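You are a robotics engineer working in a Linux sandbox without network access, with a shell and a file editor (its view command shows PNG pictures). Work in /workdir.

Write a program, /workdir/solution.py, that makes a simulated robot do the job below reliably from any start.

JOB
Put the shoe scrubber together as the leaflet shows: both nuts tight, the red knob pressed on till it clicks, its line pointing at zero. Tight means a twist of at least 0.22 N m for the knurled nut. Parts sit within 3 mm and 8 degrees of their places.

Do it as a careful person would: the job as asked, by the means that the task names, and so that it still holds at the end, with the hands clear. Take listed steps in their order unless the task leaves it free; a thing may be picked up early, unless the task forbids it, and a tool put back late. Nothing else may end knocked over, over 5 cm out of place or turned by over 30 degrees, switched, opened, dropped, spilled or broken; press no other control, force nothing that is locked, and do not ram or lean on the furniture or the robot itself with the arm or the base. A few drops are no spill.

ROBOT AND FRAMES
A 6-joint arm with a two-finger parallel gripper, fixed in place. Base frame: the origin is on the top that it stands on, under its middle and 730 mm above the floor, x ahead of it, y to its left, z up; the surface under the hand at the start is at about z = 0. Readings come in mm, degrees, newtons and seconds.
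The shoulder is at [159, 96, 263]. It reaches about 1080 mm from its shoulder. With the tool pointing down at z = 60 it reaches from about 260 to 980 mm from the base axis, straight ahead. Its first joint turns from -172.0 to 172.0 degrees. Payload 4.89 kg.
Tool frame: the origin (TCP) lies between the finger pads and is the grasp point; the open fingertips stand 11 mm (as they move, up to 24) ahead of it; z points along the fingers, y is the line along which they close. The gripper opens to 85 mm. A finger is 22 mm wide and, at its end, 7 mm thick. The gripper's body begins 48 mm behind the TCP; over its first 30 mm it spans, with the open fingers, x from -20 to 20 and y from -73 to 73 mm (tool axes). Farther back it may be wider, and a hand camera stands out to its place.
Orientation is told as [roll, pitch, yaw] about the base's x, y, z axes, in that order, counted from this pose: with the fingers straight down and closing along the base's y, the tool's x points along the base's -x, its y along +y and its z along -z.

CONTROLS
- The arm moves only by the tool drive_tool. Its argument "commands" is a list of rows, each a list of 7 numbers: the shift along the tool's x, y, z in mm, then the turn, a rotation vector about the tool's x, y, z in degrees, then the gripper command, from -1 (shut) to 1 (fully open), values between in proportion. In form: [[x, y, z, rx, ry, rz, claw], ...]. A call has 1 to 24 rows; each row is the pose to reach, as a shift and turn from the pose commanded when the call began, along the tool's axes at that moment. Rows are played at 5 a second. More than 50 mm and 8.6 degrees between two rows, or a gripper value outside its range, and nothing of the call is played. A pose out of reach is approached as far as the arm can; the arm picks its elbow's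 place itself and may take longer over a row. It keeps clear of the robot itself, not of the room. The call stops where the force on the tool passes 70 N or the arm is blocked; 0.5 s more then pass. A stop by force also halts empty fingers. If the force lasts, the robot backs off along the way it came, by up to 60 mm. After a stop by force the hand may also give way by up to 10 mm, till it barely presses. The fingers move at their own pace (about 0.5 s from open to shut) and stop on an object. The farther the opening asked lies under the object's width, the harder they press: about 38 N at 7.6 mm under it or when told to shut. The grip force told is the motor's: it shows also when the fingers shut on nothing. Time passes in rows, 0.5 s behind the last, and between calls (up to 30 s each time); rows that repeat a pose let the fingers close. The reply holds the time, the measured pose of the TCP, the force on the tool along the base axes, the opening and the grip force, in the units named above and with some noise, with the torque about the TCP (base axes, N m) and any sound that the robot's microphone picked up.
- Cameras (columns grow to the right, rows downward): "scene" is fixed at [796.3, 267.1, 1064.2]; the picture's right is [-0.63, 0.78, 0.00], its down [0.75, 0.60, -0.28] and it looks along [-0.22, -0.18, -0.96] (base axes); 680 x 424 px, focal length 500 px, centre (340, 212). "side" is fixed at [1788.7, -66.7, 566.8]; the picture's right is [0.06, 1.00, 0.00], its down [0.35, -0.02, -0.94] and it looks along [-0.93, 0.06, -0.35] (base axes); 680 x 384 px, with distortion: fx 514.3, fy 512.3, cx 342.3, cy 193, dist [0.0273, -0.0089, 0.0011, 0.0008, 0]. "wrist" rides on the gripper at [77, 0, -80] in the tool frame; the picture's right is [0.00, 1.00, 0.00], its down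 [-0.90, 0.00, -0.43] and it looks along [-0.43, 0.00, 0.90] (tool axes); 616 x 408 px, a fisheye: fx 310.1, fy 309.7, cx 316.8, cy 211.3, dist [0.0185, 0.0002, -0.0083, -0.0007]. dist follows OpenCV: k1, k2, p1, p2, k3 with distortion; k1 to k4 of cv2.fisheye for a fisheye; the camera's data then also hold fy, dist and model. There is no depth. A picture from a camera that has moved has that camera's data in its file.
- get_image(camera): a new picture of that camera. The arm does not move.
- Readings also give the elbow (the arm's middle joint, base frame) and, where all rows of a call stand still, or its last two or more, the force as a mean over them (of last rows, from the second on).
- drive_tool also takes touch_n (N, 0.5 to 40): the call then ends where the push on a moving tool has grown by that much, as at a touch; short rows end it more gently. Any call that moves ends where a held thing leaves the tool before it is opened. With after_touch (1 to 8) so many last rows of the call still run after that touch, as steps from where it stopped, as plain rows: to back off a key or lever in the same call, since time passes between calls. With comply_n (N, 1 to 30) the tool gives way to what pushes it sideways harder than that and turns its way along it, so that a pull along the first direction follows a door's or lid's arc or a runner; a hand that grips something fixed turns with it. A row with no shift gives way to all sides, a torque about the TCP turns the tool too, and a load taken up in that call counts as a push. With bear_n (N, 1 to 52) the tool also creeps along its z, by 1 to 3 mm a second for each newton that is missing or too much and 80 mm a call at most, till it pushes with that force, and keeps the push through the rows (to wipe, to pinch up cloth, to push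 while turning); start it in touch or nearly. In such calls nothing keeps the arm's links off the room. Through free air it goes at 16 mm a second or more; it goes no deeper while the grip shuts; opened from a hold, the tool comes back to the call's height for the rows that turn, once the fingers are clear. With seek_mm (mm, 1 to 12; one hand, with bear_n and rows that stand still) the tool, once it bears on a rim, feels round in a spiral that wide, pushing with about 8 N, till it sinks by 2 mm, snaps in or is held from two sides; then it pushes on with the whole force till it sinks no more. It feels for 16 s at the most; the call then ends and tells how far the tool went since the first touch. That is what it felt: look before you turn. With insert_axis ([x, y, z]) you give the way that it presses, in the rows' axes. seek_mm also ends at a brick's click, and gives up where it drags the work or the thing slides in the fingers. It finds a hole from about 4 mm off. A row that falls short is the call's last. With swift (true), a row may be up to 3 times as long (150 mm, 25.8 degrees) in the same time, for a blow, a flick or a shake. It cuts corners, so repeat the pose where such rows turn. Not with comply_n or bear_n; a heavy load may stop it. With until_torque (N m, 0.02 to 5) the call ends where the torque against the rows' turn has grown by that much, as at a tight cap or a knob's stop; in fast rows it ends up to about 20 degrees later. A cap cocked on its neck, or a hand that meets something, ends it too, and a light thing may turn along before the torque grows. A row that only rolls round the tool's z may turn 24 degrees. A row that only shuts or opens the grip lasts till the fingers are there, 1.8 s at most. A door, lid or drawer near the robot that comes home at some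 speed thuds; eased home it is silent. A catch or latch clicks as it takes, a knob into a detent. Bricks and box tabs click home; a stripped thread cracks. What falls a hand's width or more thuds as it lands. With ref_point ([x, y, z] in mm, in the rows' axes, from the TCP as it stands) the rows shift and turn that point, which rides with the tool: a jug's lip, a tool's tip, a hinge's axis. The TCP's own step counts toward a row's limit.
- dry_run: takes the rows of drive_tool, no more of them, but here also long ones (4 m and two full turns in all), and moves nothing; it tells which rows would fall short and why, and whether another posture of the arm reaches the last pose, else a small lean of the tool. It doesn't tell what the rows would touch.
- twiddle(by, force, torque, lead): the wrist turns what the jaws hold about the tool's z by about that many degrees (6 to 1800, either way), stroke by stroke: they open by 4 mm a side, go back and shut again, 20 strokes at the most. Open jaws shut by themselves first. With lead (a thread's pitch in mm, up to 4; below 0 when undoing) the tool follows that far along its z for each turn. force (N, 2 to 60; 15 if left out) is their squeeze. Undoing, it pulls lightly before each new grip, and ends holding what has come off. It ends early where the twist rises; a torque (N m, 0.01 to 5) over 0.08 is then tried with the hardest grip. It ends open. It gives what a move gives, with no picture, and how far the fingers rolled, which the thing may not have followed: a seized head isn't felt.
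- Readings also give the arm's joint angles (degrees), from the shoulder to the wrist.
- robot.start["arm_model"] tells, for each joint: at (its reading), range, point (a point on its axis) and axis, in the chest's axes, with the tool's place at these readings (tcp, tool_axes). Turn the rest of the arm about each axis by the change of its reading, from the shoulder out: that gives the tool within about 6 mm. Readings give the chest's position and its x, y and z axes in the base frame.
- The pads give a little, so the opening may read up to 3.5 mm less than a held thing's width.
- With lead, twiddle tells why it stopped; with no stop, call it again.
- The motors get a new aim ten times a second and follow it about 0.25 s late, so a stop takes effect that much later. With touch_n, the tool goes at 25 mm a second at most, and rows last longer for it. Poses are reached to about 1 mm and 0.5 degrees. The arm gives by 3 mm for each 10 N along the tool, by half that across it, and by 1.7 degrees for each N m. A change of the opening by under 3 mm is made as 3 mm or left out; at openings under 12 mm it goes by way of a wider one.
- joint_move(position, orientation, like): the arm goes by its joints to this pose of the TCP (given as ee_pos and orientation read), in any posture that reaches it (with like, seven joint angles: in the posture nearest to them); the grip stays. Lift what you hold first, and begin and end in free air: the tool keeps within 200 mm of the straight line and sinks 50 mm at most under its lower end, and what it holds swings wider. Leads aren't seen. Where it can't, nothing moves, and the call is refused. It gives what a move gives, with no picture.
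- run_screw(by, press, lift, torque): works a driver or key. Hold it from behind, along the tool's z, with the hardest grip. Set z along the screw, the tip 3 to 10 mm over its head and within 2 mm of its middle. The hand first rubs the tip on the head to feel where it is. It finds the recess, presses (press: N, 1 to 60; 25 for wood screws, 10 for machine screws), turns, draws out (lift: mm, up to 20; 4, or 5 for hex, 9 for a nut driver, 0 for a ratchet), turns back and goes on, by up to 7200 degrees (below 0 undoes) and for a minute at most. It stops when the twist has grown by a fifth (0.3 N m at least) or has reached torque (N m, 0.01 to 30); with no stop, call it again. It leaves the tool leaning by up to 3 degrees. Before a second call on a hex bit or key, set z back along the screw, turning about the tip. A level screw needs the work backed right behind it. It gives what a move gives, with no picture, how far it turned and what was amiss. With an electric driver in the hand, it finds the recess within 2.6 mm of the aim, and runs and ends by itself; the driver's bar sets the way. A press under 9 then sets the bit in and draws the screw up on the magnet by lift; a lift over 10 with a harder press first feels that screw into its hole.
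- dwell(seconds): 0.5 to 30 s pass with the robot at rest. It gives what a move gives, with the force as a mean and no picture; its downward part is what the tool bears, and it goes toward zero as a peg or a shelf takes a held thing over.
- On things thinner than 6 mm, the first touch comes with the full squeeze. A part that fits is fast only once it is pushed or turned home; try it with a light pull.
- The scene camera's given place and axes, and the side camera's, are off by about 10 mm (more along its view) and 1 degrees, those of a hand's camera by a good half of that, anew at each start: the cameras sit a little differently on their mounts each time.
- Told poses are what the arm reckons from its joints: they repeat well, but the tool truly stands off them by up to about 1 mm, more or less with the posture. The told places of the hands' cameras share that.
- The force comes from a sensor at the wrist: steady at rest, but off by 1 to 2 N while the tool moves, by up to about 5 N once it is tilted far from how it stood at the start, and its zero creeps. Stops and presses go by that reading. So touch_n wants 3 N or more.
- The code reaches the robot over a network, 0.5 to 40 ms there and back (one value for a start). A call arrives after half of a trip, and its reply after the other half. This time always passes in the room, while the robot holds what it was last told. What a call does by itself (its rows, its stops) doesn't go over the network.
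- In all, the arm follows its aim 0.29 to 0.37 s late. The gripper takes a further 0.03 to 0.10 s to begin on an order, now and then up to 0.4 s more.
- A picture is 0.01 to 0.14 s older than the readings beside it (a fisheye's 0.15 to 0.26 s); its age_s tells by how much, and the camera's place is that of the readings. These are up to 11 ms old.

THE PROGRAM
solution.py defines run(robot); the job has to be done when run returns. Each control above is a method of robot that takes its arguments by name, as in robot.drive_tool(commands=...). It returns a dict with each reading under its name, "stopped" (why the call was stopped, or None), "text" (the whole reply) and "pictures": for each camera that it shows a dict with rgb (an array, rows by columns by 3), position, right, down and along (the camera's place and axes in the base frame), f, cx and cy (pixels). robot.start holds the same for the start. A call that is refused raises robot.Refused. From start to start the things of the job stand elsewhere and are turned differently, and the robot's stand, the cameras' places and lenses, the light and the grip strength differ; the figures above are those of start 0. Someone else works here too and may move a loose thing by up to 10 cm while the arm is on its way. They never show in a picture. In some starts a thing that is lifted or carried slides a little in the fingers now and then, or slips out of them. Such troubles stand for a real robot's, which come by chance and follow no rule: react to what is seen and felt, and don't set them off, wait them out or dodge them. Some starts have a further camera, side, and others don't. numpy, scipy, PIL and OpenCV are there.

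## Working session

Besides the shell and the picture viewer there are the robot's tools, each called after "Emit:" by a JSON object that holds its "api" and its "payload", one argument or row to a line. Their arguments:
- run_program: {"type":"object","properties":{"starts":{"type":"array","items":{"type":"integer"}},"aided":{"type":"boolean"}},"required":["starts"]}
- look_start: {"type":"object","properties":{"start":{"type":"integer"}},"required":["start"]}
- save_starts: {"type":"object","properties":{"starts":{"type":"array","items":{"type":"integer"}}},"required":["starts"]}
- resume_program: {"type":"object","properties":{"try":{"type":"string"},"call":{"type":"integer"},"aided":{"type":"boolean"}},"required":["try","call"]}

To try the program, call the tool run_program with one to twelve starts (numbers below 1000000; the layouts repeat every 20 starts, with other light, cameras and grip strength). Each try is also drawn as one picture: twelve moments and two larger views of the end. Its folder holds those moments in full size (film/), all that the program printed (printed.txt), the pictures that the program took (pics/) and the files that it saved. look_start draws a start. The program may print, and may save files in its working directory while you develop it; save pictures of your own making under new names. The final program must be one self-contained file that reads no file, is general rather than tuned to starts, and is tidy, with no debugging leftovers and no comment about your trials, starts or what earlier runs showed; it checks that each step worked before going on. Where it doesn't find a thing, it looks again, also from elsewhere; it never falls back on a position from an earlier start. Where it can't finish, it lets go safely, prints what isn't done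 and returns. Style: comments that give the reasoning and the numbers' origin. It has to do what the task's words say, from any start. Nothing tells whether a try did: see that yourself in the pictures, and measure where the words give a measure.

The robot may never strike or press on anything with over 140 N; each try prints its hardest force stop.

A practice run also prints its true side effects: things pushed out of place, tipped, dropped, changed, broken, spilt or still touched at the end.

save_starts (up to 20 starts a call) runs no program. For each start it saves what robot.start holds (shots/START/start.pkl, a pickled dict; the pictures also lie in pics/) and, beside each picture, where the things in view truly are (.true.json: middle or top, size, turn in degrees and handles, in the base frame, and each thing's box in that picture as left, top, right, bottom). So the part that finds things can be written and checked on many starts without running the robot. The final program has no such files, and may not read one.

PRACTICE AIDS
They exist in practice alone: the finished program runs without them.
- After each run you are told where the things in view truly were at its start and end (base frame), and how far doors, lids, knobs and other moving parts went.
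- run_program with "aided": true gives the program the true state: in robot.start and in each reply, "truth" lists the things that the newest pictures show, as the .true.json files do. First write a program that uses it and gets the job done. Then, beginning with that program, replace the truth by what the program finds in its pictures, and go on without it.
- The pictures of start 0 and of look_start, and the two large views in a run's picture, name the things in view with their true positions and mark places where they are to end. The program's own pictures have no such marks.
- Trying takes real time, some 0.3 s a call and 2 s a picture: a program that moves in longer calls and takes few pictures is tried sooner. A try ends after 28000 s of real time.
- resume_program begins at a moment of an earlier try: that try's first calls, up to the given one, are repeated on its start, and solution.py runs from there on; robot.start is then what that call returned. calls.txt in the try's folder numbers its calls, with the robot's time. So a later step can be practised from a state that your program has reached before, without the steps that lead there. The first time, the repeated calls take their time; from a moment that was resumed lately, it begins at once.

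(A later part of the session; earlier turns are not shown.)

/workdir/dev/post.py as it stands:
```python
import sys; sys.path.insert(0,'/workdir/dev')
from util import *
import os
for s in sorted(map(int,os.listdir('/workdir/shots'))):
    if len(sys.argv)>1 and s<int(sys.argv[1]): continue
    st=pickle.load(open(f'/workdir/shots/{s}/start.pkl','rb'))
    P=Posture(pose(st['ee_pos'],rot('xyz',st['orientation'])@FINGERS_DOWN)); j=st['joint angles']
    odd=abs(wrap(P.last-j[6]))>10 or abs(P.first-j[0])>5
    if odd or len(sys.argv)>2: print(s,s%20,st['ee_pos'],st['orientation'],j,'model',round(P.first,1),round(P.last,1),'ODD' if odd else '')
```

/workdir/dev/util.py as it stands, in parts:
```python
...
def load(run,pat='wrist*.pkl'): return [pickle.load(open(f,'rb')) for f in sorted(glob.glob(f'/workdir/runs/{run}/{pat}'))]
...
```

Emit:
{"api": "save_starts", "payload": {
  "starts": [239,240,241,242,243,244,245,246,247,248,249,250,251,252,253,254,255,256,257,258]
}}

```text
shots/239: start.pkl, pics/000_scene.true.json, pics/000_wrist.true.json, pics/000_side.true.json
shots/240: start.pkl, pics/000_scene.true.json, pics/000_wrist.true.json, pics/000_side.true.json
shots/241: start.pkl, pics/000_scene.true.json, pics/000_wrist.true.json, pics/000_side.true.json
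shots/242: start.pkl, pics/000_scene.true.json, pics/000_wrist.true.json, pics/000_side.true.json
shots/243: start.pkl, pics/000_scene.true.json, pics/000_wrist.true.json, pics/000_side.true.json
shots/244: start.pkl, pics/000_scene.true.json, pics/000_wrist.true.json, pics/000_side.true.json
shots/245: start.pkl, pics/000_scene.true.json, pics/000_wrist.true.json, pics/000_side.true.json
shots/246: start.pkl, pics/000_scene.true.json, pics/000_wrist.true.json, pics/000_side.true.json
shots/247: start.pkl, pics/000_scene.true.json, pics/000_wrist.true.json, pics/000_side.true.json
shots/248: start.pkl, pics/000_scene.true.json, pics/000_wrist.true.json, pics/000_side.true.json
shots/249: start.pkl, pics/000_scene.true.json, pics/000_wrist.true.json, pics/000_side.true.json
shots/250: start.pkl, pics/000_scene.true.json, pics/000_wrist.true.json, pics/000_side.true.json
shots/251: start.pkl, pics/000_scene.true.json, pics/000_wrist.true.json, pics/000_side.true.json
shots/252: start.pkl, pics/000_scene.true.json, pics/000_wrist.true.json, pics/000_side.true.json
shots/253: start.pkl, pics/000_scene.true.json, pics/000_wrist.true.json, pics/000_side.true.json
shots/254: start.pkl, pics/000_scene.true.json, pics/000_wrist.true.json, pics/000_side.true.json
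shots/255: start.pkl, pics/000_scene.true.json, pics/000_wrist.true.json, pics/000_side.true.json
shots/256: start.pkl, pics/000_scene.true.json, pics/000_wrist.true.json, pics/000_side.true.json
shots/257: start.pkl, pics/000_scene.true.json, pics/000_wrist.true.json, pics/000_side.true.json
shots/258: start.pkl, pics/000_scene.true.json, pics/000_wrist.true.json, pics/000_side.true.json
```

Emit:
{"api": "save_starts", "payload": {
  "starts": [259,260,261,262,263,264,265,266,267,268,269,270,271,272,273,274,275,276,277,278]
}}

```text
shots/259: start.pkl, pics/000_scene.true.json, pics/000_wrist.true.json, pics/000_side.true.json
shots/260: start.pkl, pics/000_scene.true.json, pics/000_wrist.true.json, pics/000_side.true.json
shots/261: start.pkl, pics/000_scene.true.json, pics/000_wrist.true.json, pics/000_side.true.json
shots/262: start.pkl, pics/000_scene.true.json, pics/000_wrist.true.json, pics/000_side.true.json
shots/263: start.pkl, pics/000_scene.true.json, pics/000_wrist.true.json, pics/000_side.true.json
shots/264: start.pkl, pics/000_scene.true.json, pics/000_wrist.true.json, pics/000_side.true.json
shots/265: start.pkl, pics/000_scene.true.json, pics/000_wrist.true.json, pics/000_side.true.json
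shots/266: start.pkl, pics/000_scene.true.json, pics/000_wrist.true.json, pics/000_side.true.json
shots/267: start.pkl, pics/000_scene.true.json, pics/000_wrist.true.json, pics/000_side.true.json
shots/268: start.pkl, pics/000_scene.true.json, pics/000_wrist.true.json, pics/000_side.true.json
shots/269: start.pkl, pics/000_scene.true.json, pics/000_wrist.true.json, pics/000_side.true.json
shots/270: start.pkl, pics/000_scene.true.json, pics/000_wrist.true.json, pics/000_side.true.json
shots/271: start.pkl, pics/000_scene.true.json, pics/000_wrist.true.json, pics/000_side.true.json
shots/272: start.pkl, pics/000_scene.true.json, pics/000_wrist.true.json, pics/000_side.true.json
shots/273: start.pkl, pics/000_scene.true.json, pics/000_wrist.true.json, pics/000_side.true.json
shots/274: start.pkl, pics/000_scene.true.json, pics/000_wrist.true.json, pics/000_side.true.json
shots/275: start.pkl, pics/000_scene.true.json, pics/000_wrist.true.json, pics/000_side.true.json
shots/276: start.pkl, pics/000_scene.true.json, pics/000_wrist.true.json, pics/000_side.true.json
shots/277: start.pkl, pics/000_scene.true.json, pics/000_wrist.true.json, pics/000_side.true.json
shots/278: start.pkl, pics/000_scene.true.json, pics/000_wrist.true.json, pics/000_side.true.json
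```

Emit:
{"api": "save_starts", "payload": {
  "starts": [279,280,281,282,283,284,285,286,287,288,289,290,291,292,293,294,295,296,297,298]
}}

```text
shots/279: start.pkl, pics/000_scene.true.json, pics/000_wrist.true.json, pics/000_side.true.json
shots/280: start.pkl, pics/000_scene.true.json, pics/000_wrist.true.json, pics/000_side.true.json
shots/281: start.pkl, pics/000_scene.true.json, pics/000_wrist.true.json, pics/000_side.true.json
shots/282: start.pkl, pics/000_scene.true.json, pics/000_wrist.true.json, pics/000_side.true.json
shots/283: start.pkl, pics/000_scene.true.json, pics/000_wrist.true.json, pics/000_side.true.json
shots/284: start.pkl, pics/000_scene.true.json, pics/000_wrist.true.json, pics/000_side.true.json
shots/285: start.pkl, pics/000_scene.true.json, pics/000_wrist.true.json, pics/000_side.true.json
shots/286: start.pkl, pics/000_scene.true.json, pics/000_wrist.true.json, pics/000_side.true.json
shots/287: start.pkl, pics/000_scene.true.json, pics/000_wrist.true.json, pics/000_side.true.json
shots/288: start.pkl, pics/000_scene.true.json, pics/000_wrist.true.json, pics/000_side.true.json
shots/289: start.pkl, pics/000_scene.true.json, pics/000_wrist.true.json, pics/000_side.true.json
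shots/290: start.pkl, pics/000_scene.true.json, pics/000_wrist.true.json, pics/000_side.true.json
shots/291: start.pkl, pics/000_scene.true.json, pics/000_wrist.true.json, pics/000_side.true.json
shots/292: start.pkl, pics/000_scene.true.json, pics/000_wrist.true.json, pics/000_side.true.json
shots/293: start.pkl, pics/000_scene.true.json, pics/000_wrist.true.json, pics/000_side.true.json
shots/294: start.pkl, pics/000_scene.true.json, pics/000_wrist.true.json, pics/000_side.true.json
shots/295: start.pkl, pics/000_scene.true.json, pics/000_wrist.true.json, pics/000_side.true.json
shots/296: start.pkl, pics/000_scene.true.json, pics/000_wrist.true.json, pics/000_side.true.json
shots/297: start.pkl, pics/000_scene.true.json, pics/000_wrist.true.json, pics/000_side.true.json
shots/298: start.pkl, pics/000_scene.true.json, pics/000_wrist.true.json, pics/000_side.true.json
```

```bash
cd /workdir/dev; python3 post.py 100; python3 - <<'EOF'
import pickle,os,numpy as np
R=[]
for s in sorted(map(int,os.listdir('/workdir/shots'))):
    st=pickle.load(open(f'/workdir/shots/{s}/start.pkl','rb')); p=st['ee_pos']
    R.append((s,np.hypot(p[0]-60,p[1]),p[2],*st['joint angles'],*np.abs(st['orientation'])))
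R=np.array(R); np.set_printoptions(suppress=True,precision=1,linewidth=200)
print(len(R)); print(np.percentile(R[:,1:],[0,2,10,50,90,98,100],axis=0))
print(R[R[:,2]>400]); print(R[R[:,3]<-112])
EOF
```

```text
179 19 [307.5, 238.0, 453.7] [0.0, 0.0, 0.1] [20.5, 3.3, 0.0, 85.5, 268.8, -90.0, -159.6] model 20.9 20.8 ODD
205 5 [304.9, 240.9, 454.5] [0.1, -0.1, 0.0] [21.2, 3.2, 0.0, 85.4, 268.8, -89.9, -158.8] model 21.6 21.6 ODD
224 4 [320.1, 220.0, 454.4] [0.0, 0.1, 0.0] [16.6, 2.9, 0.0, 85.8, 268.7, -90.0, -163.3] model 17.1 17.1 ODD
139
[[ 326.8  244.  -117.9  -26.5    0.    43.4   86.4  -90.  -163.3    0.     0.     0. ]
 [ 331.4  267.6 -113.8  -25.7    0.    47.    87.7   46.7 -127.7    0.     0.     0. ]
 [ 380.8  282.1 -106.2  -13.7    0.    86.3   98.7   90.  -108.9    0.     0.     0. ]
 [ 514.2  329.   -33.6    3.6    0.   102.2  106.    90.   -36.3    0.     0.     0. ]
 [ 612.6  373.8   34.    16.4    0.   120.5  114.2   90.    34.2    0.1    0.1    0.1]
 [ 788.5  453.9   67.2   42.4    0.   125.8  153.7   90.1   67.3    0.1    0.1    0.2]
 [ 792.3  454.5   80.5   43.     0.   136.4  268.8   90.2   80.6    0.2    0.2    0.3]]
[[  25.   415.6  454.4   -9.   -13.2    0.   100.3   87.2   90.    -9.     0.     0.     0. ]
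 [ 179.   343.4  453.7   20.5    3.3    0.    85.5  268.8  -90.  -159.6    0.     0.     0.1]
 [ 205.   343.5  454.5   21.2    3.2    0.    85.4  268.8  -89.9 -158.8    0.1    0.1    0. ]
 [ 224.   340.7  454.4   16.6    2.9    0.    85.8  268.7  -90.  -163.3    0.     0.1    0. ]]
[[  14.   475.5  293.9 -113.3   -0.7    0.   113.5  112.8   90.  -113.3    0.     0.     0. ]
 [  32.   787.1  307.4 -112.8   42.     0.    52.3   94.3   89.9 -112.8    0.1    0.1    0.1]
 [  35.   790.8  334.7 -116.5   42.6    0.    47.3   89.9   90.  -116.6    0.     0.     0. ]
 [  37.   792.3  356.5 -117.9   43.     0.    43.4   86.4   90.  -117.9    0.     0.     0. ]
 [ 252.   786.7  285.3 -112.3   42.3    0.    55.    97.4   90.  -112.2    0.1    0.     0.1]
 [ 274.   567.3  305.9 -113.2   11.2    0.    98.5  109.6   90.  -113.2    0.     0.     0. ]
 [ 294.   789.7  313.  -115.4   42.4    0.    50.8   93.2   90.  -115.4    0.     0.     0.1]
 [ 295.   788.1  289.8 -113.3   42.5    0.    54.1   96.6   90.  -113.3    0.1    0.     0. ]]
```

```bash
cd /workdir; ls; wc -l src/*.py; cat src/f_arm.py
```

```text
__pycache__
dev
pics
runs
shots
solution.py
src
start0
tmp
   78 src/a_head.py
  161 src/b_view.py
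  180 src/c_fit.py
   83 src/d_models.py
  165 src/e_find.py
  266 src/f_arm.py
  422 src/g_bench.py
  588 src/h_job.py
 1943 total

# ------------------------------------------------------------------ the arm

FINGERS_DOWN = np.diag([-1.0, 1.0, -1.0])
TRAVEL_Z = 235.0  # TCP height at which a hanging disc passes 20 mm over the nuts
# From the robot's arm_model: first axis, shoulder height, the two links, the wrist's
# offsets across and along the arm's plane, and the length from the wrist to the TCP.
AXIS = np.array([60.0, 0.0, 0.0])
SHOULDER_HEIGHT, UPPER_ARM, FOREARM = 263.0, 425.0, 392.0
WRIST_ACROSS, WRIST_ALONG, HAND = 133.8, 100.0, 242.0
# The elbow's range of 2 to 164 degrees as a distance from the shoulder, the nearest that the
# wrist may come to the arm's column, and the last joint's range, each with a little to spare.
SPAN, NEAREST_WRIST, LAST_JOINT = (155.0, 808.0), 195.0, 172.0
# With the first joint turned farther right than this, the arm comes close to the mast on the robot's stand.
MAST_AT = -113.0
# A wall may stand close behind the robot, so the elbow swings back hardly beyond the
# shoulder's housing, unless the work itself lies too near for that.
ELBOW_ROOM = 40.0
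# Close to the column, the robot keeps these corners of the hand camera and of the gripper out of its shoulder.
SHOULDER_RADIUS = 72.0
HAND_CORNERS = [[x, side * y, z] for side in (-1, 1)
                for x, y, z in ((100, 40, -62), (100, 40, -110), (0, 92, -30), (0, 92, -80))]


def hand_pose(position, yaw, lean=0.0):
    """Fingers down; the camera sits opposite to heading(yaw). A positive lean lowers the camera's side."""
    return pose(position, rot('z', yaw) @ FINGERS_DOWN @ rot('y', -lean))


class Posture:
    """How the arm stands for a tool pose: its first and last joint, and where wrist and elbow are."""

    def __init__(self, tool):
        wrist = tool[:3, 3] - HAND * tool[:3, 2]
        radius = max(apart(wrist, AXIS), WRIST_ACROSS + 1)
        self.first = bearing_of(wrist) - np.degrees(np.arcsin(WRIST_ACROSS / radius))
        ahead, across = heading(self.first), heading(self.first + 90)
        # The wrist's middle link is square to the fingers and lies in the arm's plane.
        link = (tool[:3, 2] @ ahead) * UP - tool[2, 2] * ahead
        link /= np.linalg.norm(link)
        self.last = np.degrees(np.arctan2(link @ tool[:3, 1], -link @ tool[:3, 0]))
        shoulder = AXIS + SHOULDER_HEIGHT * UP
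        forearm_end = wrist - WRIST_ALONG * link - WRIST_ACROSS * across - shoulder
        span = np.linalg.norm(forearm_end)
        bend = np.arccos(min((UPPER_ARM ** 2 + span ** 2 - FOREARM ** 2) / (2 * UPPER_ARM * span), 1))
        self.elbow_back = -UPPER_ARM * np.cos(np.arctan2(forearm_end[2], forearm_end @ ahead) + bend)
        corners = apply(tool, HAND_CORNERS) - shoulder
        shoulder_gap = np.hypot(corners @ ahead, corners[:, 2]).min() - SHOULDER_RADIUS
        # How far the arm is from being too stretched or too folded, and from any limit at all.
        self.outward = SPAN[1] - span
        self.inward = min(span - SPAN[0], radius - NEAREST_WRIST, shoulder_gap)
        self.spare = min(self.outward, self.inward, LAST_JOINT - abs(self.last), self.first - MAST_AT)


def bearing_of(point):
    return np.degrees(np.arctan2(point[1], point[0] - AXIS[0]))


def reachable(tool, margin=0.0):
    """Whether the arm gets there with some room to spare, in mm and degrees."""
    return Posture(tool).spare >= margin


def within_reach(tool, elbow_room=np.inf):
    """The pose, drawn toward or away from the arm's column as far as the elbow needs."""
    tool = tool.copy()
    for _ in range(150):
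        arm = Posture(tool)
        if arm.outward < 5:
            tool[:3, 3] -= heading(arm.first) * min(6 - arm.outward, 20)
        elif arm.inward < 3 or arm.elbow_back > elbow_room:
            tool[:3, 3] += 2 * heading(bearing_of(tool[:3, 3] - HAND * tool[:3, 2]))
        else:
            break
    return tool


def raised(frame, height):
    return pose(frame[:3, 3] + height * UP, frame[:3, :3])


def at_height(frame, z):
    return raised(frame, z - frame[2, 3])


def backed(tool, distance):
    return nudged(tool, [0, 0, -distance, 0, 0, 0])


def between(start, end, share):
    """A pose part of the way. A long way is an arc about the column, which keeps the arm from folding up."""
    def angles(tool):
        # The yaw is counted so that it never winds past the last joint's ends.
        result, arm = Rotation.from_matrix(tool[:3, :3] @ FINGERS_DOWN).as_euler('ZYX', degrees=True), Posture(tool)
        result[0] = arm.first - arm.last + wrap(result[0] - arm.first + arm.last)
        return result

    def mix(measure):
        return measure(start) + (measure(end) - measure(start)) * share

    at, matrix = mix(lambda tool: tool[:3, 3]), rot('ZYX', mix(angles)) @ FINGERS_DOWN
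    if apart(start[:3, 3], end[:3, 3]) < 80:
        # Above the work there is room to swerve, where a turn would swing the hand into the shoulder.
        return within_reach(pose(at, matrix)) if at[2] > TRAVEL_Z - 15 else pose(at, matrix)
    bearing, radius = mix(lambda tool: np.array([bearing_of(tool[:3, 3]), apart(tool[:3, 3], AXIS)]))
    return within_reach(pose(AXIS + radius * heading(bearing) + at[2] * UP, matrix))


def route(waypoints, step):
    """Poses along the legs, about a step apart and within a row's limits of 50 mm and 8.6 degrees."""
    poses = []
    for start, end in zip(waypoints, waypoints[1:]):
        whole = difference(start, end)
        count = int(max(np.linalg.norm(whole[:3]) / step, np.linalg.norm(whole[3:]) / 7.5)) + 1
        while True:
            leg = [start, *[between(start, end, share) for share in np.arange(1, count) / count], end]
            sizes = np.linalg.norm(np.reshape([difference(p, q) for p, q in zip(leg, leg[1:])], (-1, 2, 3)), axis=2)
            if count > 90 or (sizes < [48, 8.4]).all():
                break
            count += count // 6 + 1
        poses += leg[1:]
    return poses


def hand_points(opening):
    """Points all over the pads, knuckles, body and camera, in the tool's axes."""
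    tip, inner = tip_reach(opening), opening / 2
    boxes = [([-11, inner, tip - 37], [11, inner + 9, tip]), ([-11, -inner - 9, tip - 37], [11, -inner, tip]),
             ([-20, inner - 5, -78], [20, inner + 31, tip - 37]), ([-20, -inner - 31, -78], [20, 5 - inner, tip - 37]),
             ([-20, -45, -78], [20, 45, -48]), ([-42, -45, -140], [42, 45, -78]), ([30, -40, -110], [100, 40, -62])]
    grids = [np.meshgrid(*[np.linspace(a, b, int((b - a) / 14) + 2) for a, b in zip(low, high)]) for low, high in boxes]
    return np.vstack([np.stack(grid, -1).reshape(-1, 3) for grid in grids])


class Block:
    """Room taken from the table up to a height: a rectangle about a frame, widened by a radius."""

    def __init__(self, frame, top, radius=0.0, half=(0.0, 0.0)):
        self.to_own, self.top = inverse(upright(*frame[:2, 3], 0, yaw_of(frame))), top
        self.radius, self.half = radius, np.array(half)

    def distance(self, points):
        beside = np.maximum(np.abs(apply(self.to_own, points)[..., :2]) - self.half, 0)
        level, above = np.linalg.norm(beside, axis=-1) - self.radius, points[..., 2] - self.top
        return np.where((level > 0) & (above > 0), np.hypot(level, above), np.maximum(level, above))


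def clearance(tool, points, blocks):
    """Least distance of points in the tool's axes from the blocks, as far as it is under 50 mm."""
    points = apply(tool, points)
    reach = np.linalg.norm(points[:, :2] - tool[:2, 3], axis=1).max() + 50
    near = [block for block in blocks if block.distance(tool[:3, 3] * [1, 1, 0]) < reach]
    return min([50, *[block.distance(points).min() for block in near]])


class Trouble(Exception):
    """A step went wrong in a way that another attempt may mend."""


class Arm:
    """The robot's controls, with rows worked out from the measured pose."""

    def __init__(self, robot):
        self.robot = robot
        self.claw = 1.0
        self.mount = np.zeros(6)
        self.gripped = None  # the opening on the part that is held
        self.heard = ''
        self.longest_step = 40.0
        self.read(robot.start)

    def read(self, reply):
        self.tool = pose(reply['ee_pos'], rot('xyz', reply['orientation']) @ FINGERS_DOWN)
        self.at = self.tool[:3, 3]
        self.opening = reply['width']
        self.force = np.array(reply.get('mean force', reply['force']), float)
        self.twist = reply['wrist_torque'][2]
        self.stopped = reply['stopped']
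        self.heard += str(reply.get('heard', ''))
        if self.gripped is not None and self.opening < max(self.gripped - 8, 1.5):
            self.gripped = None
            raise Trouble('the part slipped out of the fingers')

    def rows(self, poses):
        return [[*map(float, difference(self.tool, p)), self.claw] for p in poses]

    def play(self, poses, **options):
        self.read(self.robot.drive_tool(commands=self.rows(poses), **options))

    def move(self, *waypoints, step=40.0, hold=0, **options):
        """Go through the poses and rest for some rows; false if something stopped the hand."""
        poses = route([self.tool, *waypoints], min(step, self.longest_step))
        while poses:
            # 20 rows turn less than a half circle, and leave room for the resting rows.
            batch, poses = poses[:20], poses[20:]
            self.play(batch + batch[-1:] * (0 if poses else hold), **options)
            if self.stopped:
                return False
        return True

    def travel(self, *waypoints, step=40.0, hold=3):
        """Go through free air. Where the arm is held up, it goes a little way back as it came."""
        start, target = self.tool, waypoints[-1]
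        free = self.move(*waypoints, step=step, hold=hold)
        # Having borne a load, the arm may stand some millimetres beside its aim.
        if free and 3 < np.linalg.norm(self.at - target[:3, 3]) < 25:
            free = self.move(target, step=10, hold=hold)
        if not free:
            # Something unseen stands about, so from now on the arm goes at 50 mm a second at most.
            self.longest_step = 10.0
        if not free or np.linalg.norm(self.at - target[:3, 3]) > 8:
            way = [start, *route([start, *waypoints], 40)]
            here = max(np.argmin([np.linalg.norm(difference(self.tool, tool)) for tool in way]), 1)
            self.move(*way[max(here - 3, 0):here][::-1], step=20)
            raise Trouble('the arm was held up on its way')

    def can_follow(self, waypoints):
        """Asks the robot, which also knows its own stand."""
        poses = [self.tool]
        for start, end in zip([self.tool, *waypoints], waypoints):
            leg = route([start, end], 40)
            poses += leg[::-max(len(leg) // 4, 1)][::-1]
        return 'fall short' not in self.robot.dry_run(commands=self.rows(poses[1:][-24:]))['text']

    def settle(self, target):
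        """Close the gap left by a long move; false if it stays. The motors aim in steps of 1.1 mm and 0.5 degrees."""
        for _ in range(3):
            gap = difference(self.tool, target)
            if apart(self.at, target[:3, 3]) < 0.7 and abs(gap[2]) < 1 and np.abs(gap[3:]).max() < 0.45:
                break
            self.move(target, hold=2)
        return np.abs(difference(self.tool, target)[:3]).max() < 2

    def aim_opening(self, width):
        self.claw = float(np.clip(width / 42.5 - 1, -1, 1))

    def set_opening(self, width):
        self.aim_opening(width)
        self.play([self.tool] * 4)

    def grip(self, width):
        """Shut the fingers on a thing of this width. The pads give, so the opening may read 3.5 mm less."""
        self.set_opening(0)
        if not max(width - 4, 1.5) < self.opening < width + 2.5:
            raise Trouble(f'the fingers shut to {self.opening} mm instead of {width}')
        self.gripped = self.opening

    def release(self, width):
        self.gripped = None
        self.aim_opening(width)
        # A pressing arm is sprung by about 1 mm for each 2 N, which would else stay in its aim.
        self.play([raised(self.tool, max(self.force[2] - 6, 0) / 2)] * 4)

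    def twiddle(self, angle, torque, lead):
        """Spin a nut with a light squeeze, and return how far the fingers rolled."""
        reply = self.robot.twiddle(by=angle, force=15, torque=torque, lead=lead)
        self.read(reply)
        self.aim_opening(self.opening)
        return abs(reply.get('fingers rolled', 0.0))

    def look_at_scene(self):
        return View(self.robot.get_image(camera='scene')['pictures']['scene'])

    def look(self):
        picture = self.robot.get_image(camera='wrist')['pictures']['wrist']
        return View(picture, self.tool, self.opening, self.mount)
```

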